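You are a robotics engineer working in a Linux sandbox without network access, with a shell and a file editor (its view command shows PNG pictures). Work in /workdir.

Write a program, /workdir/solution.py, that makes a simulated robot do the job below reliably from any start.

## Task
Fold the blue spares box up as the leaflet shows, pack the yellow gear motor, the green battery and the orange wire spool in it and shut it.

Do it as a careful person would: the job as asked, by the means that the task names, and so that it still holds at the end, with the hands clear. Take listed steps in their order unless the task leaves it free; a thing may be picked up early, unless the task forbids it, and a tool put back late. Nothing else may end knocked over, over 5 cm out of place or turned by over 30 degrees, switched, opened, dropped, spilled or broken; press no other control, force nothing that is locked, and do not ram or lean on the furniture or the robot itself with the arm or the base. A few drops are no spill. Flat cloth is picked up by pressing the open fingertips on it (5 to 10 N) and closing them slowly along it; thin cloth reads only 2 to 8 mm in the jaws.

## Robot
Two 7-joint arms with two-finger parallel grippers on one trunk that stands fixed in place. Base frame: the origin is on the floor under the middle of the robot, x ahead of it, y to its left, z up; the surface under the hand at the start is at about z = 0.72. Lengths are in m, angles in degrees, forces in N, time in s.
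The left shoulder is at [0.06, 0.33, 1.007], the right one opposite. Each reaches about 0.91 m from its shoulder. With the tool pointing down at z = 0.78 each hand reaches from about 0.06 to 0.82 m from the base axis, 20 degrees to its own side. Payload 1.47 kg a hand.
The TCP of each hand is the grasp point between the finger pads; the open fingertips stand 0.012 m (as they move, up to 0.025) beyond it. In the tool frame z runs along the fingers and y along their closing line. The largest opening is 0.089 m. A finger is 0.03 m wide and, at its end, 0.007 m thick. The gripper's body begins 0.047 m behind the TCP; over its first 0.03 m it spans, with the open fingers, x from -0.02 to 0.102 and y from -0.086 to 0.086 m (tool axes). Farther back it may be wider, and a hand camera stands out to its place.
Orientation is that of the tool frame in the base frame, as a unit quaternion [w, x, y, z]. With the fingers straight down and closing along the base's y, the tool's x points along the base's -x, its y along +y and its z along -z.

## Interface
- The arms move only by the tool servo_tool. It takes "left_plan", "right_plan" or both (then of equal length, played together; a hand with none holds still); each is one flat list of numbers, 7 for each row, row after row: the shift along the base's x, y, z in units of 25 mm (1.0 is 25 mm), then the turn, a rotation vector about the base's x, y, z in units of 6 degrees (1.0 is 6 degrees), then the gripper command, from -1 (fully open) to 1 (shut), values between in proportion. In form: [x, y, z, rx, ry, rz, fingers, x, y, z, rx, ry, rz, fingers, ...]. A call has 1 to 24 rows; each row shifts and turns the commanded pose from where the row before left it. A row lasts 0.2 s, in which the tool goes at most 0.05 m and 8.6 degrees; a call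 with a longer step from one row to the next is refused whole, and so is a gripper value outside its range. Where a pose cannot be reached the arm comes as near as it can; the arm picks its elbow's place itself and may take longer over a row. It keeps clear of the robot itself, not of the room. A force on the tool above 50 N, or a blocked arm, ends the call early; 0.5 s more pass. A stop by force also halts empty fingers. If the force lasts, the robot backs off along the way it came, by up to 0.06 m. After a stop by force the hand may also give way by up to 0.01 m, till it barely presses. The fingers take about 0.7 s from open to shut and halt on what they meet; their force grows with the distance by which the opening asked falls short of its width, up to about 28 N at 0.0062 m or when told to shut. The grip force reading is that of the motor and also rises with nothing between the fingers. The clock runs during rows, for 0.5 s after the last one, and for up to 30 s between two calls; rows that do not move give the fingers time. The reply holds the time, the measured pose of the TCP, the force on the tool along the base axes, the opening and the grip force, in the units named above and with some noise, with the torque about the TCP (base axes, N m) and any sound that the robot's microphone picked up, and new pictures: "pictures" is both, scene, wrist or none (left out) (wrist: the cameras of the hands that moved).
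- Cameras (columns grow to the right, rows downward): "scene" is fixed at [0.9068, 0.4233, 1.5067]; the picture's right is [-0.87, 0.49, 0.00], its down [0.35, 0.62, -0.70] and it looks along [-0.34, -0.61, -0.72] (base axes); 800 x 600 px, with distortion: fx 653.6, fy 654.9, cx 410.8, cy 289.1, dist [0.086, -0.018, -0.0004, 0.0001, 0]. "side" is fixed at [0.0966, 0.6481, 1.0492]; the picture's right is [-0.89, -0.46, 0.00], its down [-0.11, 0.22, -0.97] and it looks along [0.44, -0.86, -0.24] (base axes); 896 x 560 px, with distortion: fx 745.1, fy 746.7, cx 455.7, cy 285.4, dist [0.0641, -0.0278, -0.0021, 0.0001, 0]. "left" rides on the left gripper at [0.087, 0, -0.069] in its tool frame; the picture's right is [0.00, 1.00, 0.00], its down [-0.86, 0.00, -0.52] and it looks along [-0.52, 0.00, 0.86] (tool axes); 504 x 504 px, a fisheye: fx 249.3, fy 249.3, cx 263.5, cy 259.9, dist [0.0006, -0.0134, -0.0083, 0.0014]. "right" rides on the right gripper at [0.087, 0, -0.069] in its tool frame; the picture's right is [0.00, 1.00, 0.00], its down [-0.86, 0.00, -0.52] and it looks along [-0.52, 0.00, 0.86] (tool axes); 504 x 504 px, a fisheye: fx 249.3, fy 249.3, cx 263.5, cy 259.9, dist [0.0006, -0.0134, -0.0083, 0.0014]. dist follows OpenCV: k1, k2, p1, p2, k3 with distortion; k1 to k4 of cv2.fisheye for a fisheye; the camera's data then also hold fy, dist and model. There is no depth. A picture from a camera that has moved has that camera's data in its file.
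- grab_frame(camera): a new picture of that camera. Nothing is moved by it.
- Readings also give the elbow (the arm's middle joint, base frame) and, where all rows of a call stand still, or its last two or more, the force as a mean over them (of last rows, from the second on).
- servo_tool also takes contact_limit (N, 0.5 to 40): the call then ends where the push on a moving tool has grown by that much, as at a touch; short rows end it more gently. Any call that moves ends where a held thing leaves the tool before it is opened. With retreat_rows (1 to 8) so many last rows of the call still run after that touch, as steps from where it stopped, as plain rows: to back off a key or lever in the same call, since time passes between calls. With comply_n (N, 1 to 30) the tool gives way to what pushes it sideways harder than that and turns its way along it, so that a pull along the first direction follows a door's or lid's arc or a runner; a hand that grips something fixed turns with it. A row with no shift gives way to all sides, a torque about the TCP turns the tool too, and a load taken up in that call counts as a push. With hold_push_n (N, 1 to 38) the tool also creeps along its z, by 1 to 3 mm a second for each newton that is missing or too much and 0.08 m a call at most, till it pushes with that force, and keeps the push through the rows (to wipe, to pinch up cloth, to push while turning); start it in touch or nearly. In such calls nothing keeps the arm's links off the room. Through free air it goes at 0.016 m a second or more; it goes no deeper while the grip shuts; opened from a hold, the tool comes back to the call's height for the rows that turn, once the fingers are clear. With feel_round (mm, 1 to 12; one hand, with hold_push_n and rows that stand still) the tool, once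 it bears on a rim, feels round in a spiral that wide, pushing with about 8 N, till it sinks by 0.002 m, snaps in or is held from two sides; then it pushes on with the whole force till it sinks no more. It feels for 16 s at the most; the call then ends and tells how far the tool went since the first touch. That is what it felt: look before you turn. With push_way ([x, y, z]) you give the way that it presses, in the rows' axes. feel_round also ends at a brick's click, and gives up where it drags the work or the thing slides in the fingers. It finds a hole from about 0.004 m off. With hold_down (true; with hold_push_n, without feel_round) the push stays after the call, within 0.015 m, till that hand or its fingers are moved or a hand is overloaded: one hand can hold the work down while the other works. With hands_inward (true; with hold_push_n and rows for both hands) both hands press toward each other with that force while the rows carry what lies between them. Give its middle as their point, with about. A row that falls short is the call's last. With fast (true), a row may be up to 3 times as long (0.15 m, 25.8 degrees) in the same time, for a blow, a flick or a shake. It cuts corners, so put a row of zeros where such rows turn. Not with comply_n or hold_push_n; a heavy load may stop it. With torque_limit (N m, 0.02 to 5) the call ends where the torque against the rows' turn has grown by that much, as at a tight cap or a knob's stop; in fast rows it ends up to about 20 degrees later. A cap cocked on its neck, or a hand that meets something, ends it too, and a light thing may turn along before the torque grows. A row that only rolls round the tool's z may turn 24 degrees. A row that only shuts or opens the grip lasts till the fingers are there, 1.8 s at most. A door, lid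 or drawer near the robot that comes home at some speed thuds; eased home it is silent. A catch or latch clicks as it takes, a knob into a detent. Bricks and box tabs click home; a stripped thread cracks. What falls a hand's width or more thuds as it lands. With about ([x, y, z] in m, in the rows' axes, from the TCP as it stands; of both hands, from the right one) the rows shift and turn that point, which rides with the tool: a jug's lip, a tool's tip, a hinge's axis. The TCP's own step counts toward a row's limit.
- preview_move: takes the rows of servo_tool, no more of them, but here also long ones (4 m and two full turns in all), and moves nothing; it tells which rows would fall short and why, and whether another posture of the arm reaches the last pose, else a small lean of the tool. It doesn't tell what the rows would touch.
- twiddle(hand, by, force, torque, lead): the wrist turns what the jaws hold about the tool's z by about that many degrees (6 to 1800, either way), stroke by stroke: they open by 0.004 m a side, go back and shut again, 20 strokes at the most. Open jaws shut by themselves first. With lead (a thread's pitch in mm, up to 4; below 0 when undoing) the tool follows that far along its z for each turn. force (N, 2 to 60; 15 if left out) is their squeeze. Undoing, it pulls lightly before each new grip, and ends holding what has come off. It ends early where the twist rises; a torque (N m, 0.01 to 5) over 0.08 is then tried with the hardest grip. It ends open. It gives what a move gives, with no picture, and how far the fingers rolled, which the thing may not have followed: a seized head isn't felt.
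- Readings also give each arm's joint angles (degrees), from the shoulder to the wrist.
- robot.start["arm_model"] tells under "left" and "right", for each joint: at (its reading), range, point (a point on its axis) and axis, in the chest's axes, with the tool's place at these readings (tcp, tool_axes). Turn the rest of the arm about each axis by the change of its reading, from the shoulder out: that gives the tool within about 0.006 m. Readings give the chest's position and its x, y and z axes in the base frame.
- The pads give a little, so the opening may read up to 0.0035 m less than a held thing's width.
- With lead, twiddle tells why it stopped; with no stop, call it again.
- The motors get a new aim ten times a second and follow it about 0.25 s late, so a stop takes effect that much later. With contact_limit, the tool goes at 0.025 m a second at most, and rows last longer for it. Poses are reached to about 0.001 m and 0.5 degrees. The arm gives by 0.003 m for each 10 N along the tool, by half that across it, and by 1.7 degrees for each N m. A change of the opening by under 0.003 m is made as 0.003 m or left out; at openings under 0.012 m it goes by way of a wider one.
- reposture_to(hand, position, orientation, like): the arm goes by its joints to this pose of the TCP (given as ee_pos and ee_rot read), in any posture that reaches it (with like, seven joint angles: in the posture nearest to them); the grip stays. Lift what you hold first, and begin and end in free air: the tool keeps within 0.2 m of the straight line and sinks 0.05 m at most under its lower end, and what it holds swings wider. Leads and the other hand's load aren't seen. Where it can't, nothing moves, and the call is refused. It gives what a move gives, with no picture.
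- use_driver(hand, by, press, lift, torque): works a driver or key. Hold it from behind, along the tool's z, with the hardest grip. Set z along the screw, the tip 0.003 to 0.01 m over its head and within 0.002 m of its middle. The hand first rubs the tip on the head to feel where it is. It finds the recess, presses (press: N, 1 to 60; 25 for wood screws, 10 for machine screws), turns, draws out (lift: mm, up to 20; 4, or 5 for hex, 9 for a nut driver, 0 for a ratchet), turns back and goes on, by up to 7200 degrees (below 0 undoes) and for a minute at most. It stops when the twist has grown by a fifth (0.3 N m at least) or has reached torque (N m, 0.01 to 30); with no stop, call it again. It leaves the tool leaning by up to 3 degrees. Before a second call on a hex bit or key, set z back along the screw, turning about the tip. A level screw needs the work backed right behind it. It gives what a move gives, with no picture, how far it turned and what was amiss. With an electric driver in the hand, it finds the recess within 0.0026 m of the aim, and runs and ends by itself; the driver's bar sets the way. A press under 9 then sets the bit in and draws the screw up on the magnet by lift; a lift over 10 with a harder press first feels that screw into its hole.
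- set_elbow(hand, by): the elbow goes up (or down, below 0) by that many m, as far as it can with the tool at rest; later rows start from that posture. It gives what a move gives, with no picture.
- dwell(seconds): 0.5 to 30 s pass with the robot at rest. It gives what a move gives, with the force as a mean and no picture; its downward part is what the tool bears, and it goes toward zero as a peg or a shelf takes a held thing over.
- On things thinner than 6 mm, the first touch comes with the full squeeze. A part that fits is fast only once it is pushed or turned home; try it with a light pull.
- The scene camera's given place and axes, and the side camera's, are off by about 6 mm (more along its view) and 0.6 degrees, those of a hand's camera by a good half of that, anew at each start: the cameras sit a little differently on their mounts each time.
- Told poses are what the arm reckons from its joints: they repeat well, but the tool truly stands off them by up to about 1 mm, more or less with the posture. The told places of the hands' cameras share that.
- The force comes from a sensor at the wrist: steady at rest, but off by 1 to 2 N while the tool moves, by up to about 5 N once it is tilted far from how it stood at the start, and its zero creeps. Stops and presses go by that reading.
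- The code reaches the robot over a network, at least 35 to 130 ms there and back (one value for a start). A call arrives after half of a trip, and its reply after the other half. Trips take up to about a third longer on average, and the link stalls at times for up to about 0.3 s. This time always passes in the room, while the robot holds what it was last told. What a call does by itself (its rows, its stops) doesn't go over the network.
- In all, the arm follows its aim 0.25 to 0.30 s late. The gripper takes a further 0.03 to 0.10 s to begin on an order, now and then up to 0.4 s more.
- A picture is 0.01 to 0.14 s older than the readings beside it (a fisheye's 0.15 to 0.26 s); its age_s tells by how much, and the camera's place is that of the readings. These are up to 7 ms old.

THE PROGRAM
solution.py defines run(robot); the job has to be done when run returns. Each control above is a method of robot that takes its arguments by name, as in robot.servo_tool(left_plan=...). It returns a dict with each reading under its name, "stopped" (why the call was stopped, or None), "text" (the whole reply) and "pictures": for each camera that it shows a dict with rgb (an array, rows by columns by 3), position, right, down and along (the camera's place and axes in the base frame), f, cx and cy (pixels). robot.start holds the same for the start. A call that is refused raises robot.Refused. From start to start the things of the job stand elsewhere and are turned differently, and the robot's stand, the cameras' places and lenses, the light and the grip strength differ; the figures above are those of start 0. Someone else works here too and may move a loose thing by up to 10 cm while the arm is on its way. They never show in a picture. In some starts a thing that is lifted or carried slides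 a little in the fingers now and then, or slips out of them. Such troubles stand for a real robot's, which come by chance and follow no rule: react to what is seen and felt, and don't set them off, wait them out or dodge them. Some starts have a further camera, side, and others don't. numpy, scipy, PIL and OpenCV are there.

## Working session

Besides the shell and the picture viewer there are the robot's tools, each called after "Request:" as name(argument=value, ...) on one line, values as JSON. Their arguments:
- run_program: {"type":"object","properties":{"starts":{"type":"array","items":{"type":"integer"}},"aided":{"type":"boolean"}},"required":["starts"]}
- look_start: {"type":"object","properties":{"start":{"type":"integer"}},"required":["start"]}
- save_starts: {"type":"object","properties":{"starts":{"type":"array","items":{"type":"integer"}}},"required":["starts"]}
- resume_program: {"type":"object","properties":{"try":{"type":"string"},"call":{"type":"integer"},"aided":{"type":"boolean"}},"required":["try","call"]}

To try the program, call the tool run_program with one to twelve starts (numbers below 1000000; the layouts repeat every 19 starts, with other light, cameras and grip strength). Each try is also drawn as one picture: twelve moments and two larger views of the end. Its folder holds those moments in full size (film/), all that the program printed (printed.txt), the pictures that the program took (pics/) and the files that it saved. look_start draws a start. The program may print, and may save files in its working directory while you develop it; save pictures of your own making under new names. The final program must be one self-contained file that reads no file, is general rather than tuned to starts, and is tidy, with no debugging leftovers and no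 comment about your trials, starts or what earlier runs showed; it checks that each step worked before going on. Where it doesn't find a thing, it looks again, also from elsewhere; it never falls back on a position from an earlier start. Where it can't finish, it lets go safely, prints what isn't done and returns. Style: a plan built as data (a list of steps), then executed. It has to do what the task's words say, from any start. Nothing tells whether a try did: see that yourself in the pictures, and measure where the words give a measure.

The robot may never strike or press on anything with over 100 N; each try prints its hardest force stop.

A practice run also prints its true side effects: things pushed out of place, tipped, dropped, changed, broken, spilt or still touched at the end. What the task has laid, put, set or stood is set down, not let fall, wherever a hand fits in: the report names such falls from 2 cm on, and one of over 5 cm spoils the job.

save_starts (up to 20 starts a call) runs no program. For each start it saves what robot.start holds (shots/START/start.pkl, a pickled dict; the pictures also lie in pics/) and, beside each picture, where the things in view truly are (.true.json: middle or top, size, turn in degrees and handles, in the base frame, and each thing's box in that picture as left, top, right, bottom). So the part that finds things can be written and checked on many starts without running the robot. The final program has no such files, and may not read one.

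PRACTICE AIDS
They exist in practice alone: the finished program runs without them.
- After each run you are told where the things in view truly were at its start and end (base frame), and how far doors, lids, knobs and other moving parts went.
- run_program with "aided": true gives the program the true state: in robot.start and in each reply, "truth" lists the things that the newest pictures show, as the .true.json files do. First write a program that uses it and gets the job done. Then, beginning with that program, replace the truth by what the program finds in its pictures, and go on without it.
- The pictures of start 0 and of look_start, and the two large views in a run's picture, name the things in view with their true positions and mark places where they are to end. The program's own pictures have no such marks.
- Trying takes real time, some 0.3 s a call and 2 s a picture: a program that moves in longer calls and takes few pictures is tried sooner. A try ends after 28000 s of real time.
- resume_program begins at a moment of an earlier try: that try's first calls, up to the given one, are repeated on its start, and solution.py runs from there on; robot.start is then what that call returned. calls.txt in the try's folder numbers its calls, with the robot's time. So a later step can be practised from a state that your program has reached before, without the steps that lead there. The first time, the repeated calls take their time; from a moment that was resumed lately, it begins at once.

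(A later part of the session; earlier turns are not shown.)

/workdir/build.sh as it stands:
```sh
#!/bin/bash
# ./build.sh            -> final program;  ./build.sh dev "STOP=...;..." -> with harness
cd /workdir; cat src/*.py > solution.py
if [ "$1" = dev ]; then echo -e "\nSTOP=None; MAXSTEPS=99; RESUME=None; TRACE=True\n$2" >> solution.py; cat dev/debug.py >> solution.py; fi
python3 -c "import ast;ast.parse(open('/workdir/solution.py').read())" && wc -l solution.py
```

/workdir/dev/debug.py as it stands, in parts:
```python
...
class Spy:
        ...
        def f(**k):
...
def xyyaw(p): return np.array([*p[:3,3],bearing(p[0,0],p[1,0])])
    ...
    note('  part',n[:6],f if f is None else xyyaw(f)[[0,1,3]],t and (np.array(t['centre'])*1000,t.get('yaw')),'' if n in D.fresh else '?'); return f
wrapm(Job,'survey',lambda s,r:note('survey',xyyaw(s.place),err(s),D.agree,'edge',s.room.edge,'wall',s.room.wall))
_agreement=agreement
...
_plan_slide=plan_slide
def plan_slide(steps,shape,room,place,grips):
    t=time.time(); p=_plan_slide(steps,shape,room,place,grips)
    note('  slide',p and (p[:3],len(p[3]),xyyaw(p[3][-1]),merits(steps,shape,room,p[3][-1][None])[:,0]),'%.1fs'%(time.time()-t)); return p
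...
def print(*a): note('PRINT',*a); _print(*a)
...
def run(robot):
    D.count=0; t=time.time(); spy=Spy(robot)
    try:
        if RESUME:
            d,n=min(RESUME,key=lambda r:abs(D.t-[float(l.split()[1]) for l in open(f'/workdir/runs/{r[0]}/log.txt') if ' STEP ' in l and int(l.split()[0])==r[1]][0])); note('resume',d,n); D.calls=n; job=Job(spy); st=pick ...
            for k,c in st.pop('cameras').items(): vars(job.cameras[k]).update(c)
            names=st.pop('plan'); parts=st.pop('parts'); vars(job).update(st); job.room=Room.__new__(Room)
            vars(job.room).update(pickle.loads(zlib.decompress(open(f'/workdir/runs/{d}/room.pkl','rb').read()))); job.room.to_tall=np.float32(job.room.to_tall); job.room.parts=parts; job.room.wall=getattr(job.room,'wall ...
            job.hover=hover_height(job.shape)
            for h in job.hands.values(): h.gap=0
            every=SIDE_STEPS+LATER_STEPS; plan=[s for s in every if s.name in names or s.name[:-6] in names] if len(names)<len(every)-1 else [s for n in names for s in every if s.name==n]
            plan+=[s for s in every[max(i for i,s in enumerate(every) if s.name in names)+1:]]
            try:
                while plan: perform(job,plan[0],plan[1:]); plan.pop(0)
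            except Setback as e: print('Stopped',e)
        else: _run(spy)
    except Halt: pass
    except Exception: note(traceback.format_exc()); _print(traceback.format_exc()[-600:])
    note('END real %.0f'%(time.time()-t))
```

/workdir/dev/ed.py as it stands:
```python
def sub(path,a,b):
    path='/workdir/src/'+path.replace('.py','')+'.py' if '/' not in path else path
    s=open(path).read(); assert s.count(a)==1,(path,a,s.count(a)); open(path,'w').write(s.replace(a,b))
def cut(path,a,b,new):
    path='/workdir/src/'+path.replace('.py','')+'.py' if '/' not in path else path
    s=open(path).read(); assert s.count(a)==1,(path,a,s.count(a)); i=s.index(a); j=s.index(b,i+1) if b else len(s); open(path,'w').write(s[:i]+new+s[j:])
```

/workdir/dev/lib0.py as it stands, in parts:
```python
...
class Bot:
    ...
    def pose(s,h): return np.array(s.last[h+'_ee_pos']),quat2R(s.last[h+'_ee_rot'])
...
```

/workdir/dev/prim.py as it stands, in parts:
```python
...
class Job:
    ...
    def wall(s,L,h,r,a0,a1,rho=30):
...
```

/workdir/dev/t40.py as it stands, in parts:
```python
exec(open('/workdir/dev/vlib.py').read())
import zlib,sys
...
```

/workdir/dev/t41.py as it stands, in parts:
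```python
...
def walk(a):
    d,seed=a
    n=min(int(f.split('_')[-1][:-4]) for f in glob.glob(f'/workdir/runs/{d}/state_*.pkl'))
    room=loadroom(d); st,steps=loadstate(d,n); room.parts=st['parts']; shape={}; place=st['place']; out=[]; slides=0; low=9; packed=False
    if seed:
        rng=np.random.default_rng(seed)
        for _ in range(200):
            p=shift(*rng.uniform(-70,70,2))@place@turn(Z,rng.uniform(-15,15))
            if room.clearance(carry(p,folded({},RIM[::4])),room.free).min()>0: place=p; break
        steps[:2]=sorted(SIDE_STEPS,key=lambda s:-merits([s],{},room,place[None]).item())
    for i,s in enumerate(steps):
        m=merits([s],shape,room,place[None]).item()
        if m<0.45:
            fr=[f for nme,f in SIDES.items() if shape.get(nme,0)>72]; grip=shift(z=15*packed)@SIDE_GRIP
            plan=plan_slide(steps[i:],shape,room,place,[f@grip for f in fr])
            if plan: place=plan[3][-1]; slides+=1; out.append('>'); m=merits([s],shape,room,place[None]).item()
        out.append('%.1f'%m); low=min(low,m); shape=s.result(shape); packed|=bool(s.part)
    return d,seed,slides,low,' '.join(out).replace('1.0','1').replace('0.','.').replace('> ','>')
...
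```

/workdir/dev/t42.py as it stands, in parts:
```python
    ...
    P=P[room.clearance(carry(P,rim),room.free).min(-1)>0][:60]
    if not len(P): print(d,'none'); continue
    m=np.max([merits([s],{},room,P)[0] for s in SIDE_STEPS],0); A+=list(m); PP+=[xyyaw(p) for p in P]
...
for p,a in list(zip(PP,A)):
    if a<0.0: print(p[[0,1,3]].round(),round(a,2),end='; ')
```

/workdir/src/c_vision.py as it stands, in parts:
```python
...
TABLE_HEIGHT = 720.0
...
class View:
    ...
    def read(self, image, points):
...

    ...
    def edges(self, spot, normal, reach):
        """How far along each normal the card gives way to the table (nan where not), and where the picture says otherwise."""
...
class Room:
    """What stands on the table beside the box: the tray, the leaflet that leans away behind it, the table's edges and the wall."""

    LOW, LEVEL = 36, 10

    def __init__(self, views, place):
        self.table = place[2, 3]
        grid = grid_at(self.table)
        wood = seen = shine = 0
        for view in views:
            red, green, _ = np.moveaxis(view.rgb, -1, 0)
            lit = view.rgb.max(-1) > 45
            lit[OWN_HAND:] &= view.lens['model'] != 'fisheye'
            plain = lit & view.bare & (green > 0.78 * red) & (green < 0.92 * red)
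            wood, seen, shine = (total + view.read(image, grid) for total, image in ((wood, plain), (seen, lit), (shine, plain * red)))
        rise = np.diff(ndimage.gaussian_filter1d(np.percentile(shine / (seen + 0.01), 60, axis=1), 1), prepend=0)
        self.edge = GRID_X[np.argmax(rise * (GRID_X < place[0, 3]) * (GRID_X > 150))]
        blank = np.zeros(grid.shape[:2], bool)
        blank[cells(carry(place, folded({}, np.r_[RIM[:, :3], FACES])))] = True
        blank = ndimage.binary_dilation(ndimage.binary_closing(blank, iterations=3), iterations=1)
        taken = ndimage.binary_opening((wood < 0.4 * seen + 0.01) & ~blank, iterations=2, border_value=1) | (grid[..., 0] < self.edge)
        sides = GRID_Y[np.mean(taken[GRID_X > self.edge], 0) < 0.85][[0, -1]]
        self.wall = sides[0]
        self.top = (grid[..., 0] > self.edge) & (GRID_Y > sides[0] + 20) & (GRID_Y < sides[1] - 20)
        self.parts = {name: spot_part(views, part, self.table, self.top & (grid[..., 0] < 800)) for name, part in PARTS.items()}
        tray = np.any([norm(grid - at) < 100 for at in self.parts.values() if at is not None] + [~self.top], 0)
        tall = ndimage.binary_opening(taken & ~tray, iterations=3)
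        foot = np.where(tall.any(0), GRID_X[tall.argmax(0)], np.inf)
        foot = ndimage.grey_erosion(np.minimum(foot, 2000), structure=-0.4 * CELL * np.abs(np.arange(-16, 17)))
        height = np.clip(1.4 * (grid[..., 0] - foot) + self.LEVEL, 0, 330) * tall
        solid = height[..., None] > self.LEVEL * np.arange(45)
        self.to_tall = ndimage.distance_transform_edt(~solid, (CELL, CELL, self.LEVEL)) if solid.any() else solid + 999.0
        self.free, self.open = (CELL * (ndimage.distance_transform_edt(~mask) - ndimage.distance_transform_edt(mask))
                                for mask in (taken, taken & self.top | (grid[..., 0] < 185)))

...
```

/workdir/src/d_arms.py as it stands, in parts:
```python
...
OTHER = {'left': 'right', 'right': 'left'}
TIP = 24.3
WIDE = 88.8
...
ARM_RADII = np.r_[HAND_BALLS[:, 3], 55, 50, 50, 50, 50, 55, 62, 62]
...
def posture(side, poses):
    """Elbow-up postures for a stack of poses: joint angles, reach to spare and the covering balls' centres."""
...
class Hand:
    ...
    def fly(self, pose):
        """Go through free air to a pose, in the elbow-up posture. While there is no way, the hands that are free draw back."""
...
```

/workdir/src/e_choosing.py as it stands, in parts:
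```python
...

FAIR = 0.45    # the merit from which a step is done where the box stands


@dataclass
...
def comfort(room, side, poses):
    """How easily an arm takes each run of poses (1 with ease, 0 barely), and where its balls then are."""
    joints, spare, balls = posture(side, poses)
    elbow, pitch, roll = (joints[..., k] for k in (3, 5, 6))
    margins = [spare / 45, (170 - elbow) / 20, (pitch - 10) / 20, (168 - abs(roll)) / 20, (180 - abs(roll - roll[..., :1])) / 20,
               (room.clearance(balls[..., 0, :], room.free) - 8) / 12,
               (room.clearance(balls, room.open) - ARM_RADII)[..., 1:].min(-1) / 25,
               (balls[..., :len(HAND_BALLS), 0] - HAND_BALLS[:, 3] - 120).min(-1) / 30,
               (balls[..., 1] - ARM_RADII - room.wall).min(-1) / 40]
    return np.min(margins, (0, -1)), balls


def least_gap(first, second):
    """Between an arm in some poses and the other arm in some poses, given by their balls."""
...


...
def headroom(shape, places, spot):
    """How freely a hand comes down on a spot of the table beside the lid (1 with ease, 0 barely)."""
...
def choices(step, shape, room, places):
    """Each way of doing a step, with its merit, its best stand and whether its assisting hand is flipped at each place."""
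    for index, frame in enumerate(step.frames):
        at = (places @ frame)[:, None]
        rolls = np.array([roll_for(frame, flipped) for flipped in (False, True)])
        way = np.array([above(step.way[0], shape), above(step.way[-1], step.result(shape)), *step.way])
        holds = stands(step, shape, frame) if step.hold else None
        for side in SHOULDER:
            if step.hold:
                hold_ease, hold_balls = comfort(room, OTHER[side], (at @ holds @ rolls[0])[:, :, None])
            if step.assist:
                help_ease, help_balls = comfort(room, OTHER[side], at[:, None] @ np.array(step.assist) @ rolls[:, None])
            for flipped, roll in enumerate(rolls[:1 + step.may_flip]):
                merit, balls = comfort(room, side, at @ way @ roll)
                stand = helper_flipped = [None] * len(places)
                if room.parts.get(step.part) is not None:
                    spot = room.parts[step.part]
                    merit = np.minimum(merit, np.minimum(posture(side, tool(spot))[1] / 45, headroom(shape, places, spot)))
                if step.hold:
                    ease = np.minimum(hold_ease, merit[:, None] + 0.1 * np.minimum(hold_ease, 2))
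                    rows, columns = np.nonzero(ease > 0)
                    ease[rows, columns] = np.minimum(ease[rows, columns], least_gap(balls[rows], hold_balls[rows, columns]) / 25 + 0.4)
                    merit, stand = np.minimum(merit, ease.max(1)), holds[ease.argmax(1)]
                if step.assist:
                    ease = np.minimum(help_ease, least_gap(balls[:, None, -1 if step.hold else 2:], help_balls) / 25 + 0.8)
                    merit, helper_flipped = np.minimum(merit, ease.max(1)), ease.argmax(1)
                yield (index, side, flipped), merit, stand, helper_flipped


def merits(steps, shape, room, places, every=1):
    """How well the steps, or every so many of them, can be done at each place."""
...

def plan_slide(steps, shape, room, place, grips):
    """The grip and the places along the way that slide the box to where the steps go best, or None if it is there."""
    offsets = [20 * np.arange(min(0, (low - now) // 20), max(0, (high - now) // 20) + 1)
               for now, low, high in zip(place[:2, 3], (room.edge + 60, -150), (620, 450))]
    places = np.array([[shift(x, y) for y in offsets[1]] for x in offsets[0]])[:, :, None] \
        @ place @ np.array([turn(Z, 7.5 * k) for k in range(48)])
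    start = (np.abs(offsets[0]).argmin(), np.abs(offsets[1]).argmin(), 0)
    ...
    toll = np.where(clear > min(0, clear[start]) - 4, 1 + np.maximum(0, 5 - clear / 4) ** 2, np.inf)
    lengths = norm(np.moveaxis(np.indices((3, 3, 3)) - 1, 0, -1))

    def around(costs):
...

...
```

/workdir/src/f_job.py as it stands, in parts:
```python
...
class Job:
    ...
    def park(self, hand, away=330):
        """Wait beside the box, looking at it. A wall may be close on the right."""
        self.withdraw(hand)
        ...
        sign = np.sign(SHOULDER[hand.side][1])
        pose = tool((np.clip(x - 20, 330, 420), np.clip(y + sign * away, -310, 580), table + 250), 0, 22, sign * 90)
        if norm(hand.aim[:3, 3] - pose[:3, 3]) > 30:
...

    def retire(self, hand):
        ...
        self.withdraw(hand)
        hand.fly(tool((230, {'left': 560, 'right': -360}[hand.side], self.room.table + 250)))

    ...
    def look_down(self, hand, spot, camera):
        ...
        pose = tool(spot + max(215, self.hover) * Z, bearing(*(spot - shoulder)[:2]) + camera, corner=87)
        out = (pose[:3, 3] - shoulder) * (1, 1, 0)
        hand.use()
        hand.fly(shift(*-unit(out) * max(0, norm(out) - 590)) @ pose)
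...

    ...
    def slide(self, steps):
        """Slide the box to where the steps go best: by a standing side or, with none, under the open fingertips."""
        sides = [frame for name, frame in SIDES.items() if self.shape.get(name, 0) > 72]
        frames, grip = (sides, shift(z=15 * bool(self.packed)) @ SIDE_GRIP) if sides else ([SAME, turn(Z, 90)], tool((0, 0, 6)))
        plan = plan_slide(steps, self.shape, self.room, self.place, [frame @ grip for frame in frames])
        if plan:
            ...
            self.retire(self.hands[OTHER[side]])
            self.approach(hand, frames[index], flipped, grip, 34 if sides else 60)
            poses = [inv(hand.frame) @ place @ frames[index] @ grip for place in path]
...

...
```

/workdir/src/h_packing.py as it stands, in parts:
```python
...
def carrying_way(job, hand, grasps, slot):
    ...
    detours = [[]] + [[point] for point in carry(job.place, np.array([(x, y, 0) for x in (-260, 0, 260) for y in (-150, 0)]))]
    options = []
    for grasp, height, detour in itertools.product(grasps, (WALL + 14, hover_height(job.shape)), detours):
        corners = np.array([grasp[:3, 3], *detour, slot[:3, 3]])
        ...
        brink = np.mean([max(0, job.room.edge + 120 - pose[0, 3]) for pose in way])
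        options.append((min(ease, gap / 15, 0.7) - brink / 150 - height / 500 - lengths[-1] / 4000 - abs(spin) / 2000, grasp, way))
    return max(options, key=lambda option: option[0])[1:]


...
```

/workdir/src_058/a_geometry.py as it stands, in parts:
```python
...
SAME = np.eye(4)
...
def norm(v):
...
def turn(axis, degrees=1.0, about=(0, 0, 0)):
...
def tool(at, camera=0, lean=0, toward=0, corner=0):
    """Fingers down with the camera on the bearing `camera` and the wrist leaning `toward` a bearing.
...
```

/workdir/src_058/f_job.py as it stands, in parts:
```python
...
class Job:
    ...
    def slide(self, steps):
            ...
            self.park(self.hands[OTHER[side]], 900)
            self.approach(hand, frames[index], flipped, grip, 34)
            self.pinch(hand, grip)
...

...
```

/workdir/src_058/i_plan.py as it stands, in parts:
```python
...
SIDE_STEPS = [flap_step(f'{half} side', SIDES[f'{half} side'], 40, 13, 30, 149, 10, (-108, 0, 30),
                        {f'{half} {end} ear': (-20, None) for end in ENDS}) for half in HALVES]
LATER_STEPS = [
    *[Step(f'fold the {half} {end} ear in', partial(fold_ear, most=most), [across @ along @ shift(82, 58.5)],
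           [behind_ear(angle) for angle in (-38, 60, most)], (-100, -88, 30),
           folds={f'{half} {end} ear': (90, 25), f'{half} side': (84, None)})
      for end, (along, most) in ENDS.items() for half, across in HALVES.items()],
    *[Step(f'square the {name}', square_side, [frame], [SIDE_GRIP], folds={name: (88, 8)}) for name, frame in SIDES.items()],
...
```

View /workdir/tmp.png

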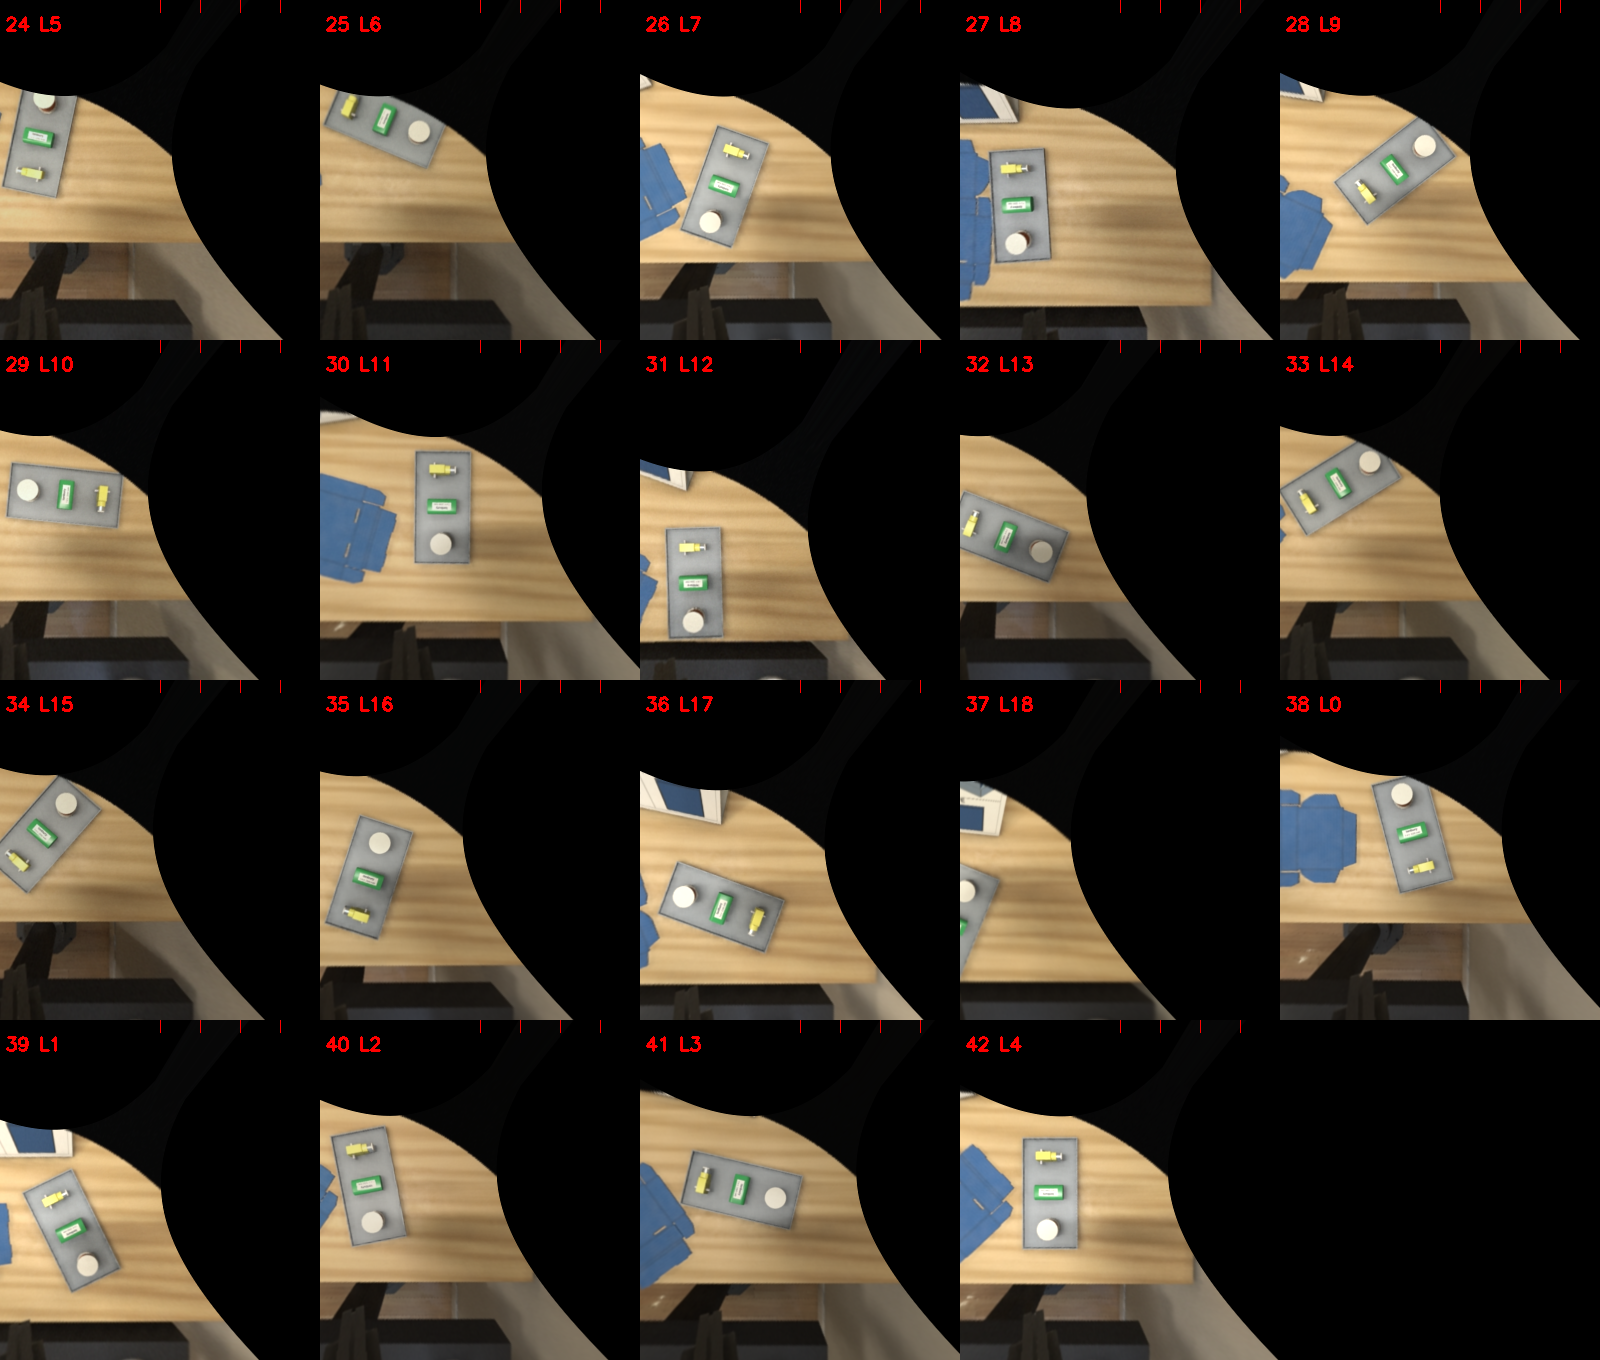

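```bash
cd /workdir && python3 - <<'EOF'
exec(open('/workdir/dev/ed.py').read())
sub('c_vision','''        self.wall = sides[0]
''','')
sub('c_vision',"the tray, the leaflet that leans away behind it, the table's edges and the wall.","the tray, the leaflet that leans away behind it, and the table's edges.")
sub('d_arms','''TIP = 24.3''','''RIGHT_LIMIT = -480    # no arm goes farther to the right, where a wall may stand
TIP = 24.3''')
sub('e_choosing','(balls[..., 1] - ARM_RADII - room.wall)','(balls[..., 1] - ARM_RADII - RIGHT_LIMIT)')
sub('e_choosing','''FAIR = 0.45    # the merit from which a step is done where the box stands
''','''FAIR = 0.45    # the merit from which a step is done where the box stands
ASIDE = {'left': tool((300, 570, TABLE_HEIGHT + 250)), 'right': tool((290, -375, TABLE_HEIGHT + 250))}
''')
sub('e_choosing','''                    merit = np.minimum(merit, np.minimum(posture(side, tool(spot))[1] / 45, headroom(shape, places, spot)))
''','''                    reach = min(posture(side, tool(spot))[1] / 45, (norm((spot - ASIDE[OTHER[side]][:3, 3])[:2]) - 180) / 60)
                    merit = np.minimum(merit, np.minimum(reach, headroom(shape, places, spot)))
''')
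sub('f_job',"hand.fly(tool((230, {'left': 560, 'right': -360}[hand.side], self.room.table + 250)))","hand.fly(ASIDE[hand.side])")
sub('f_job','Wait beside the box, looking at it. A wall may be close on the right.','Wait beside the box, looking at it.')
sub('f_job','np.clip(y + sign * away, -310, 580)','np.clip(y + sign * away, RIGHT_LIMIT + 170, 580)')
sub('f_job','''        out = (pose[:3, 3] - shoulder) * (1, 1, 0)
''','''        pose[1, 3] = max(pose[1, 3], RIGHT_LIMIT + 100)
        out = (pose[:3, 3] - shoulder) * (1, 1, 0)
''')
sub('h_packing','''    options = []
''','''    other_arm = posture(OTHER[hand.side], ASIDE[OTHER[hand.side]][None])[2]
    options = []
''')
sub('h_packing','''        options.append((min(ease, gap / 15, 0.7) - brink / 150 - height / 500 - lengths[-1] / 4000 - abs(spin) / 2000, grasp, way))
''','''        merit = min(ease, gap / 15, least_gap(balls, other_arm) / 25, 0.7)
        options.append((merit - brink / 150 - height / 500 - lengths[-1] / 4000 - abs(spin) / 2000, grasp, way))
''')
s=open('dev/debug.py').read()
s=s.replace(",'wall',s.room.wall","").replace("; job.room.wall=getattr(job.room,'wall',-630)","")
open('dev/debug.py','w').write(s)
exec(open('/workdir/dev/vlib.py').read())
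for sd in ASIDE: j,sp,b=posture(sd,ASIDE[sd]); print(j,(b-ARM_RADII[:,None]).min(0))
j,sp,b=posture('right',tool((330,-310,970),0,22,-90)); print(j,(b-ARM_RADII[:,None]).min(0))
j,sp,b=posture('left',tool((330,330,970),0,22,90)); print(j,(b-ARM_RADII[:,None]).min(0))
EOF
OMP_NUM_THREADS=1 OPENBLAS_NUM_THREADS=1 python3 dev/t41.py; ./build.sh dev "MAXSTEPS=1; FAIR=0.95" && python3 dev/smoke.py 0
```

```text
[-45.   -26.55   0.   137.7   -0.    68.85 -45.  ] [-61.41 208.59 970.  ]
[-11.07 -50.51   0.   152.05   0.    78.46 -11.07] [-191.17 -429.    970.  ]
[-15.4  -38.7    0.   147.37  21.64  78.32 -22.21] [-139.15 -463.02  968.83]
[-19.39 -37.22   0.   146.21  21.07  79.39 -25.81] [-129.73  223.04  968.83]
start24 2 0.49 1 .5 1 .7 .7 1 1 1 >.7 1 .7 .8 >.6 .7 1 1 .8 .7 .5
start25 5 0.49 1 .7 1 >1 1 >.6 1 1 >.7 .9 .9 1 >1 .9 .5 >1 1 1 1
start26 5 0.48 1 >.9 >.9 .7 1 .6 1 1 .5 >1 .9 >1 >.7 .7 1 1 .9 1 .9
start27 4 0.47 .5 >.9 1 .9 1 >1 1 .8 >.8 .5 .5 .6 >.8 .5 .5 1 1 1 .5
start28 4 0.71 .8 >.9 .7 1 1 >1 1 1 >.7 1 .8 1 >.9 .7 1 1 1 1 .7
start29 6 0.49 1 >.9 >1 1 1 >1 1 1 .5 >1 .9 .8 >1 .9 >1 1 1 1 .7
start30 1 0.50 1 .8 1 .5 .9 .5 1 1 >.8 .8 .7 .7 .5 .5 .8 1 1 1 .7
start31 5 0.52 .6 >.9 >1 1 1 >1 1 1 >.8 1 .6 .8 >1 1 .5 .7 .7 .5 .7
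start32 3 0.53 .5 .5 1 >.9 1 .6 1 1 >.8 >.9 .8 .8 .7 .6 .9 1 1 1 .9
start33 4 0.49 .6 .5 >1 .9 1 >1 1 1 >.8 .9 .5 .8 >.5 .9 .6 .6 1 1 .6
start34 3 0.49 .8 .5 .8 .9 .5 .7 1 1 >.6 1 .8 .6 >1 .7 >1 1 1 1 .5
start35 3 0.47 .8 >.8 1 1 .5 1 1 1 >.8 .5 .6 .7 .5 >.9 1 1 1 1 1
start36 6 0.50 1 .5 .7 1 >1 >1 1 .9 >.8 >1 .8 .9 >1 1 >1 1 1 1 .8
start37 9 0.49 .9 >.7 >1 >1 1 >1 .5 .8 >.8 .5 >.8 >1 .7 >.9 .8 1 1 1 >1
start38 3 0.53 1 >.7 >1 .6 .9 .5 1 1 >.6 .6 .8 .9 .6 .6 .6 1 .5 1 .7
start39 5 0.54 .6 >.9 .7 1 1 >1 1 .9 >.8 .9 >.6 .7 .6 >.8 1 1 .7 1 .5
start40 3 0.54 1 >.9 1 .8 .7 1 1 1 >.8 >1 .9 .7 .7 .6 1 1 1 1 .5
start41 4 0.18 .2 >.9 1 1 1 >.9 1 1 >.8 1 .7 .9 >.9 .6 .8 1 1 1 .5
start42 3 0.53 .8 >.8 1 .6 1 .5 1 1 >.8 1 .8 1 >1 .9 .6 1 1 1 .5
slides 78 lows [0.18 0.47 0.47 0.48 0.49 0.49 0.49 0.49 0.49 0.49 0.5  0.5  0.52 0.53 0.53 0.53 0.54 0.54 0.71]
1628 solution.py
ok 2049 calls, 28 kinds of trouble
```

Request:
run_program(starts=[41,32,37])

```text
start 41: the program ran to its end; ended at 168 s after 106 calls; force stops 0; side effects: none; picture: runs/060_start41/film.png
truly, at the start (base frame, m): blue spares box middle [0.444, 0.013, 0.721], turned -54.0 degrees; yellow gear motor middle [0.548, -0.174, 0.735], turned -103.0 degrees; blue spares box inside top [0.445, 0.014, 0.723], turned -54.0 degrees; green battery middle [0.526, -0.257, 0.733], turned 167.0 degrees; orange wire spool middle [0.506, -0.341, 0.738], turned 167.0 degrees; blue spares box right back ear middle [0.57, -0.021, 0.721], turned to 0.0 degrees (shut 90.0, open 0.0); blue spares box back wall middle [0.51, 0.062, 0.721], turned to -0.0 degrees (shut 90.0, open 0.0); blue spares box right lid wing middle [0.629, 0.034, 0.721], turned to 0.0 degrees (shut 90.0, open 0.0);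 blue spares box lid middle [0.572, 0.107, 0.721], turned to -0.0 degrees (shut 90.0, open 0.0); blue spares box right side middle [0.504, -0.069, 0.721], turned to 0.0 degrees (shut 90.0, open 0.0); blue spares box lid flap middle [0.631, 0.15, 0.721], turned to 0.0 degrees (shut 90.0, open 0.0); blue spares box left lid wing middle [0.52, 0.183, 0.721], turned to 0.0 degrees (shut 90.0, open 0.0); blue spares box left back ear middle [0.449, 0.143, 0.721], turned to 0.0 degrees (shut 90.0, open 0.0); blue spares box left side middle [0.383, 0.096, 0.721], turned to 0.0 degrees (shut 90.0, open 0.0); blue spares box right front ear middle [0.436, -0.119, 0.721], turned to -0.0 degrees (shut 90.0, open 0.0); blue spares box front wall middle [0.377, -0.035, 0.721], turned to -0.0 degrees (shut 90.0, open 0.0)
truly, at the end (base frame, m): blue spares box middle [0.475, 0.048, 0.721], turned -46.0 degrees; yellow gear motor middle [0.548, -0.174, 0.735], turned -103.0 degrees; blue spares box inside top [0.477, 0.049, 0.723], turned -46.0 degrees; green battery middle [0.526, -0.257, 0.733], turned 167.0 degrees; orange wire spool middle [0.506, -0.341, 0.738], turned 167.0 degrees; picking tray middle [0.526, -0.259, 0.724], turned 167.0 degrees; blue spares box right front ear middle [0.487, -0.084, 0.722], turned to 0.0 degrees (shut 90.0, open 0.0); blue spares box inner wall middle [0.383, -0.043, 0.722], turned to -0.0 degrees (shut 90.0, open 0.0); blue spares box left lid wing middle [0.527, 0.227, 0.722], turned to 0.0 degrees (shut 90.0, open 0.0); blue spares box wall top middle [0.4, -0.026, 0.722], turned to -0.0 degrees (shut 90.0, open 0.0); blue spares box left back ear middle [0.469, 0.169, 0.742], turned to -23.3 degrees (shut 90.0, open 0.0); blue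 spares box front wall middle [0.417, -0.01, 0.722], turned to 0.1 degrees (shut 90.0, open 0.0); blue spares box right side middle [0.547, -0.025, 0.722], turned to 0.3 degrees (shut 90.0, open 0.0); blue spares box left side middle [0.418, 0.106, 0.742], turned to 89.1 degrees (shut 90.0, open 0.0); blue spares box lid flap middle [0.641, 0.21, 0.722], turned to -0.0 degrees (shut 90.0, open 0.0); blue spares box left front ear middle [0.353, 0.056, 0.742], turned to -23.3 degrees (shut 90.0, open 0.0)
truly, parts that move: blue spares box right back ear turns from 90 (shut) to 0 (open) degrees: 0 at the start, 0 to 0.3 on the way, 0.3 at the end; blue spares box back wall turns from 90 (shut) to 0 (open) degrees: -0 at the start, -0 to 0.1 on the way, 0.1 at the end; blue spares box right lid wing turns from 90 (shut) to 0 (open) degrees: 0 at the start, 0 to 0 on the way, 0 at the end; blue spares box lid turns from 90 (shut) to 0 (open) degrees: -0 at the start, -0.1 to -0 on the way, -0.1 at the end; blue spares box right side turns from 90 (shut) to 0 (open) degrees: 0 at the start, 0 to 0.3 on the way, 0.3 at the end; blue spares box lid flap turns from 90 (shut) to 0 (open) degrees: 0 at the start, 0 to 0 on the way, -0 at the end; blue spares box left lid wing turns from 90 (shut) to 0 (open) degrees: 0 at the start, 0 to 0 on the way, 0 at the end; blue spares box left back ear turns from 90 (shut) to 0 (open) degrees: 0 at the start, -47.2 to 0.3 on the way, -23.3 at the end

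start 32: the program ran to its end; ended at 166 s after 106 calls; force stops 0; side effects: none; picture: runs/060_start32/film.png
truly, at the start (base frame, m): blue spares box middle [0.499, 0.235, 0.721], turned -60.0 degrees; yellow gear motor middle [0.489, -0.038, 0.735], turned -111.0 degrees; blue spares box inside top [0.501, 0.236, 0.723], turned -60.0 degrees; green battery middle [0.457, -0.118, 0.733], turned 159.0 degrees; orange wire spool middle [0.426, -0.199, 0.738], turned 159.0 degrees; picking tray middle [0.456, -0.12, 0.724], turned 159.0 degrees; blue spares box front wall middle [0.428, 0.194, 0.721], turned to -0.0 degrees (shut 90.0, open 0.0); blue spares box wall top middle [0.408, 0.182, 0.721], turned to -0.0 degrees (shut 90.0, open 0.0); blue spares box inner wall middle [0.387, 0.17, 0.721], turned to 0.0 degrees (shut 90.0, open 0.0); blue spares box left front ear middle [0.375, 0.281, 0.721], turned to -0.0 degrees (shut 90.0, open 0.0); blue spares box left side middle [0.448, 0.324, 0.721], turned to 0.0 degrees (shut 90.0, open 0.0); blue spares box right front ear middle [0.478, 0.105, 0.721], turned to -0.0 degrees (shut 90.0, open 0.0); blue spares box right side middle [0.551, 0.147, 0.721], turned to 0.0 degrees (shut 90.0, open 0.0); blue spares box back wall middle [0.57, 0.277, 0.721], turned to -0.0 degrees (shut 90.0, open 0.0); blue spares box left back ear middle [0.518, 0.365, 0.721], turned to 0.0 degrees (shut 90.0, open 0.0); blue spares box right back ear middle [0.621, 0.189, 0.721], turned to 0.0 degrees (shut 90.0, open 0.0)
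truly, at the end (base frame, m): blue spares box middle [0.508, 0.234, 0.722], turned -74.0 degrees; yellow gear motor middle [0.489, -0.038, 0.735], turned -111.0 degrees; blue spares box inside top [0.51, 0.234, 0.723], turned -74.0 degrees; green battery middle [0.457, -0.118, 0.733], turned 159.0 degrees; orange wire spool middle [0.426, -0.199, 0.738], turned 159.0 degrees; picking tray middle [0.456, -0.12, 0.724], turned 159.0 degrees; blue spares box right front ear middle [0.456, 0.113, 0.722], turned to 0.0 degrees (shut 90.0, open 0.0); blue spares box left back ear middle [0.56, 0.343, 0.742], turned to -25.3 degrees (shut 90.0, open 0.0); blue spares box left side middle [0.486, 0.312, 0.742], turned to 89.6 degrees (shut 90.0, open 0.0); blue spares box right side middle [0.536, 0.135, 0.722], turned to 0.4 degrees (shut 90.0, open 0.0); blue spares box left front ear middle [0.405, 0.301, 0.742], turned to -25.3 degrees (shut 90.0, open 0.0); blue spares box inner wall middle [0.384, 0.198, 0.722], turned to -0.0 degrees (shut 90.0, open 0.0); blue spares box wall top middle [0.406, 0.205, 0.722], turned to -0.0 degrees (shut 90.0, open 0.0); blue spares box left lid wing middle [0.639, 0.366, 0.722], turned to 0.1 degrees (shut 90.0, open 0.0); blue spares box front wall middle [0.429, 0.211, 0.722], turned to 0.1 degrees (shut 90.0, open 0.0); blue spares box right back ear middle [0.615, 0.158, 0.722], turned to 0.3 degrees (shut 90.0, open 0.0)
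truly, parts that move: blue spares box front wall turns from 90 (shut) to 0 (open) degrees: -0 at the start, -0 to 0.1 on the way, 0.1 at the end; blue spares box wall top turns from 90 (shut) to 0 (open) degrees: -0 at the start, -0 to -0 on the way, -0 at the end; blue spares box inner wall turns from 90 (shut) to 0 (open) degrees: 0 at the start, 0 to 0 on the way, -0 at the end; blue spares box left front ear turns from 90 (shut) to 0 (open) degrees: -0 at the start, -50.9 to -0 on the way, -25.3 at the end; blue spares box left side turns from 90 (shut) to 0 (open) degrees: 0 at the start, 0 to 152.2 on the way, 89.6 at the end; blue spares box right front ear turns from 90 (shut) to 0 (open) degrees: -0 at the start, -0 to -0 on the way, 0 at the end; blue spares box right side turns from 90 (shut) to 0 (open) degrees: 0 at the start, 0 to 0.4 on the way, 0.4 at the end; blue spares box back wall turns from 90 (shut) to 0 (open) degrees: -0 at the start, -0 to 0.2 on the way, 0 at the end

start 37: the program ran to its end; ended at 156 s after 95 calls; force stops 0; side effects: none; picture: runs/060_start37/film.png
truly, at the start (base frame, m): blue spares box middle [0.394, 0.276, 0.721], turned -44.0 degrees; yellow gear motor middle [0.267, 0.053, 0.735], turned -22.0 degrees; blue spares box inside top [0.396, 0.277, 0.723], turned -44.0 degrees; green battery middle [0.346, 0.019, 0.733], turned -112.0 degrees; orange wire spool middle [0.427, -0.014, 0.738], turned -112.0 degrees; blue spares box lid middle [0.506, 0.39, 0.721], turned to -0.0 degrees (shut 90.0, open 0.0); blue spares box left lid wing middle [0.442, 0.456, 0.721], turned to 0.0 degrees (shut 90.0, open 0.0); blue spares box back wall middle [0.452, 0.335, 0.721], turned to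 -0.0 degrees (shut 90.0, open 0.0); blue spares box left back ear middle [0.379, 0.405, 0.721], turned to 0.0 degrees (shut 90.0, open 0.0); blue spares box lid flap middle [0.557, 0.442, 0.721], turned to 0.0 degrees (shut 90.0, open 0.0); blue spares box right lid wing middle [0.573, 0.327, 0.721], turned to 0.0 degrees (shut 90.0, open 0.0); blue spares box right back ear middle [0.524, 0.263, 0.721], turned to 0.0 degrees (shut 90.0, open 0.0); blue spares box left side middle [0.321, 0.347, 0.721], turned to 0.0 degrees (shut 90.0, open 0.0); picking tray middle [0.348, 0.018, 0.724], turned -112.0 degrees; box leaflet middle [0.676, 0.106, 0.853], turned -96.0 degrees; blue spares box right side middle [0.467, 0.204, 0.721], turned to 0.0 degrees (shut 90.0, open 0.0)
truly, at the end (base frame, m): blue spares box middle [0.394, 0.277, 0.721], turned -44.0 degrees; yellow gear motor middle [0.267, 0.053, 0.735], turned -22.0 degrees; blue spares box inside top [0.395, 0.278, 0.723], turned -44.0 degrees; green battery middle [0.346, 0.019, 0.733], turned -112.0 degrees; orange wire spool middle [0.427, -0.014, 0.738], turned -112.0 degrees; picking tray middle [0.348, 0.018, 0.724], turned -112.0 degrees; blue spares box left lid wing middle [0.441, 0.457, 0.722], turned to -0.0 degrees (shut 90.0, open 0.0); blue spares box right front ear middle [0.404, 0.154, 0.742], turned to -28.1 degrees (shut 90.0, open 0.0); blue spares box left back ear middle [0.378, 0.406, 0.722], turned to 0.1 degrees (shut 90.0, open 0.0); blue spares box lid flap middle [0.555, 0.443, 0.722], turned to -0.0 degrees (shut 90.0, open 0.0); blue spares box lid middle [0.505, 0.391, 0.722], turned to -0.1 degrees (shut 90.0, open 0.0); box leaflet middle [0.676, 0.106, 0.853], turned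 -96.0 degrees; blue spares box right side middle [0.452, 0.22, 0.742], turned to 90.8 degrees (shut 90.0, open 0.0); blue spares box inner wall middle [0.303, 0.184, 0.722], turned to -0.0 degrees (shut 90.0, open 0.0); blue spares box wall top middle [0.32, 0.201, 0.722], turned to -0.0 degrees (shut 90.0, open 0.0); blue spares box left side middle [0.321, 0.348, 0.722], turned to 0.1 degrees (shut 90.0, open 0.0)
truly, parts that move: blue spares box lid turns from 90 (shut) to 0 (open) degrees: -0 at the start, -0.1 to -0 on the way, -0.1 at the end; blue spares box left lid wing turns from 90 (shut) to 0 (open) degrees: 0 at the start, 0 to 0 on the way, -0 at the end; blue spares box back wall turns from 90 (shut) to 0 (open) degrees: -0 at the start, -0 to 0.2 on the way, 0.1 at the end; blue spares box left back ear turns from 90 (shut) to 0 (open) degrees: 0 at the start, 0 to 0.1 on the way, 0.1 at the end; blue spares box lid flap turns from 90 (shut) to 0 (open) degrees: 0 at the start, 0 to 0 on the way, -0 at the end; blue spares box right lid wing turns from 90 (shut) to 0 (open) degrees: 0 at the start, 0 to 0 on the way, -0 at the end; blue spares box right back ear turns from 90 (shut) to 0 (open) degrees: 0 at the start, -56.1 to 0.1 on the way, -28 at the end; blue spares box left side turns from 90 (shut) to 0 (open) degrees: 0 at the start, 0 to 0.1 on the way, 0.1 at the end
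```

```bash
cd /workdir && grep -hE 'slide|look|crew' runs/060_start{41,32}/log.txt | cut -c1-130
python3 - <<'EOF'
exec(open('/workdir/dev/ed.py').read())
sub('e_choosing','def plan_slide(steps, shape, room, place, grips):','def plan_slide(steps, shape, room, place, grips, may_turn):')
sub('e_choosing','''    lengths = norm(np.moveaxis''','''    toll[..., 1:] *= 1 if may_turn else np.inf
    lengths = norm(np.moveaxis''')
sub('f_job','[frame @ grip for frame in frames])','[frame @ grip for frame in frames], bool(sides))')
sub('f_job','grip, 34 if sides else 60)','grip, 34)')
sub('f_job','''"""Slide the box to where the steps go best: by a standing side or, with none, under the open fingertips."""''','''"""Slide the box to where the steps go best: by a standing side or, with none and without turning, under the fingertips."""''')
sub('f_job','([SAME, turn(Z, 90)], tool((0, 0, 6)))','([SAME, turn(Z, 90)], tool((0, 0, 9)))')
s=open('dev/debug.py').read()
s=s.replace("def plan_slide(steps,shape,room,place,grips):","def plan_slide(steps,shape,room,place,*grips):").replace("_plan_slide(steps,shape,room,place,grips)","_plan_slide(steps,shape,room,place,*grips)")
open('dev/debug.py','w').write(s)
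s=open('dev/t41.py').read()
s=s.replace("plan=plan_slide(steps[i:],shape,room,place,[f@grip for f in fr])","plan=plan_slide(steps[i:],shape,room,place,[f@grip for f in fr] or [tool((0,0,9)),tool((0,0,9),90)],bool(fr))")
open('dev/t41.py','w').write(s)
s=open('dev/t42.py').read()
s=s.replace("    print(d,","""    for p,mm in list(zip(P[m<0.1],m[m<0.1]))[:4]:
        ss=sorted(SIDE_STEPS,key=lambda s:-merits([s],{},room,p[None]).item())
        pl=plan_slide(ss+LATER_STEPS,{},room,p,[tool((0,0,9)),tool((0,0,9),90)],False)
        print('   ',xyyaw(p).round(),round(mm,2),pl and (xyyaw(pl[3][-1]).round(),merits(ss,{},room,pl[3][-1][None])[:,0]))
    0 and print(d,""").replace("if a<0.0: print","if 0: print")
open('dev/t42.py','w').write(s)
EOF
python3 dev/t42.py
```

```text
  41    52   slide ((0, 'left', 0), 8, array([484.4,  93.3, 719.9,   6.3]), array([1. , 0.6, 0.9, 0.8, 0.9, 0.3, 1. , 1. , 0.5, 1.
  56    82   look [474.5  50.7 719.9 -45.6]  [646   2] 
  66    97   crew left  mirror merit [0.] [ 0.5 -0.  -0.9]  hold F [ 0.3  0.2 29.1]
 106   168   look [476.4  48.3 719.9 -45.4]  [642   6] LS 87 LFE -20 LBE -24
  41    55   slide ((0, 'left', 0), 12, array([ 497.6,  235.8,  720. , -149.5]), array([ 1. ,  0.4,  0.3,  1. ,  1. ,  0.9,  1. , 
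  57    83   look [504.2 234.  720.  -74. ]  [749   0] 
  67    98   crew left  mirror merit [0.7] [ 0.5 -0.  -0.9]  hold F [ 0.8 -0.5 28.3]
 106   165   look [507.1 233.5 720.  -73.9]  [755   0] LS 88 LFE -24 LBE -23
    [506.  76. 720.  39.] -0.05 (array([506., 156., 720.,  39.]), array([ 0.01, -0.06]))
    [513.  49. 720.  39.] -0.01 None
    [515.  39. 720.  31.] -0.03 (array([515., 159., 720.,  31.]), array([ 0.25, -0.54]))
    [518.  16. 720.  36.] -0.01 None
    [550.  12. 720.  27.] -0.01 (array([470., 252., 720.,  27.]), array([0.88, 0.47]))
    [600. 232. 720.  39.] 0.0 (array([520., 192., 720.,  39.]), array([1.  , 0.18]))
    [ 566.  329.  720. -175.] -0.1 (array([ 486.,  289.,  720., -175.]), array([0.01, 0.86]))
    [595. 320. 720. 151.] 0.03 (array([515., 280., 720., 151.]), array([1.  , 0.23]))
    [597. 334. 720. 156.] -0.13 (array([517., 294., 720., 156.]), array([1.  , 0.45]))
    [ 551.  275.  720. -179.] -0.02 (array([ 471.,  235.,  720., -179.]), array([1.  , 0.18]))
    [580. 258. 720. 166.] -0.25 (array([500., 338., 720., 166.]), array([0.26, 0.54]))
    [518. 288. 720. 164.] -0.0 (array([478., 368., 720., 164.]), array([0.28, 0.18]))
    [454. 235. 720. -11.] -0.13 (array([454., 395., 720., -11.]), array([ 0.08, -0.28]))
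    [460. 346. 720. 174.] -0.11 (array([460., 386., 720., 174.]), array([0.04, 0.12]))
    [472. 291. 720.  -5.] -0.21 (array([472., 371., 720.,  -5.]), array([-0.01, -0.2 ]))
    [401. 277. 720.   4.] -0.0 None
    [614. -52. 720.  26.] -0.07 (array([534., 228., 720.,  26.]), array([0.66, 0.4 ]))
    [587.   9. 720. 157.] 0.08 (array([547.,   9., 720., 157.]), array([ 0.88, -0.01]))
    [592. -61. 720.  33.] -0.04 (array([552.,  99., 720.,  33.]), array([ 1.  , -0.01]))
    [619. -37. 720.  24.] -0.01 (array([539., 203., 720.,  24.]), array([0.7 , 0.36]))
    [416. 249. 720. 179.] 0.0 (array([376., 169., 720., 179.]), array([ 0.78, -0.01]))
    [451. 198. 720. 160.] -0.11 (array([491., 358., 720., 160.]), array([ 0.42, -0.28]))
    [453. 266. 720. 170.] -0.05 (array([493., 346., 720., 170.]), array([0.08, 0.51]))
[(-0.3, np.float64(0.0)), (0, np.float64(0.034)), (0.1, np.float64(0.044)), (0.2, np.float64(0.06)), (0.45, np.float64(0.102))]
```

```bash
cd /workdir && python3 - <<'EOF'
exec(open('/workdir/dev/ed.py').read())
sub('e_choosing','np.nonzero(ease > 0)','np.nonzero(ease > -0.4)')
EOF
python3 dev/t42.py; time OMP_NUM_THREADS=1 OPENBLAS_NUM_THREADS=1 python3 dev/t41.py | tail -4;  ./build.sh dev "" && python3 dev/smoke.py 0 && python3 dev/smoke.py 1
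```

```text
    [506.  76. 720.  39.] -0.2 (array([506.,  36., 720.,  39.]), array([ 0.22, -0.55]))
    [513.  49. 720.  39.] -0.18 None
    [515.  39. 720.  31.] -0.18 (array([515., 159., 720.,  31.]), array([ 0.25, -0.54]))
    [518.  16. 720.  36.] -0.08 None
    [550.  12. 720.  27.] -0.18 (array([470., 252., 720.,  27.]), array([0.88, 0.47]))
    [600. 232. 720.  39.] 0.0 (array([520., 192., 720.,  39.]), array([1.  , 0.18]))
    [ 566.  329.  720. -175.] -0.4 (array([ 486.,  289.,  720., -175.]), array([1.  , 0.01]))
    [595. 320. 720. 151.] 0.03 (array([515., 280., 720., 151.]), array([1.  , 0.23]))
    [597. 334. 720. 156.] -0.22 (array([517., 294., 720., 156.]), array([1.  , 0.45]))
    [ 551.  275.  720. -179.] -0.02 (array([ 471.,  235.,  720., -179.]), array([1.  , 0.18]))
    [580. 258. 720. 166.] -0.25 (array([500., 338., 720., 166.]), array([0.26, 0.54]))
    [518. 288. 720. 164.] -0.0 (array([478., 368., 720., 164.]), array([0.28, 0.18]))
    [454. 235. 720. -11.] -0.46 (array([454., 395., 720., -11.]), array([ 0.08, -0.28]))
    [460. 346. 720. 174.] -0.11 (array([460., 386., 720., 174.]), array([0.04, 0.12]))
    [472. 291. 720.  -5.] -0.45 (array([472., 371., 720.,  -5.]), array([-0.01, -0.28]))
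    [401. 277. 720.   4.] -0.02 (array([361., 277., 720.,   4.]), array([ 0.59, -0.85]))
    [614. -52. 720.  26.] -0.43 (array([534., 228., 720.,  26.]), array([0.66, 0.4 ]))
    [587.   9. 720. 157.] 0.08 (array([547.,   9., 720., 157.]), array([ 0.88, -0.01]))
    [592. -61. 720.  33.] -0.25 (array([552., 259., 720.,  33.]), array([0.26, 0.37]))
    [619. -37. 720.  24.] -0.3 (array([539., 203., 720.,  24.]), array([0.7 , 0.36]))
    [416. 249. 720. 179.] 0.0 (array([376., 169., 720., 179.]), array([ 0.78, -0.41]))
    [451. 198. 720. 160.] -0.48 (array([491., 358., 720., 160.]), array([ 0.42, -0.28]))
    [453. 266. 720. 170.] -0.54 (array([493., 346., 720., 170.]), array([0.08, 0.51]))
[(-0.3, np.float64(0.008)), (0, np.float64(0.034)), (0.1, np.float64(0.044)), (0.2, np.float64(0.06)), (0.45, np.float64(0.102))]
start40 3 0.54 1 >.9 1 .8 .7 1 1 1 >.8 >1 .9 .7 .7 .6 1 1 1 1 .5
start41 3 0.49 >.9 .5 1 .5 >1 .5 1 1 .5 1 .7 .7 >.9 .6 .8 1 1 1 .5
start42 3 0.53 .8 >.8 1 .6 1 .5 1 1 >.8 1 .8 1 >1 .9 .6 1 1 1 .5
slides 77 lows [0.47 0.47 0.48 0.48 0.49 0.49 0.49 0.49 0.49 0.49 0.49 0.5  0.5  0.52 0.53 0.53 0.53 0.54 0.71]
1629 solution.py
ok 1965 calls, 28 kinds of trouble
ok 2147 calls, 35 kinds of trouble
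real	1m50.150s
user	3m15.127s
sys	0m19.220s
```

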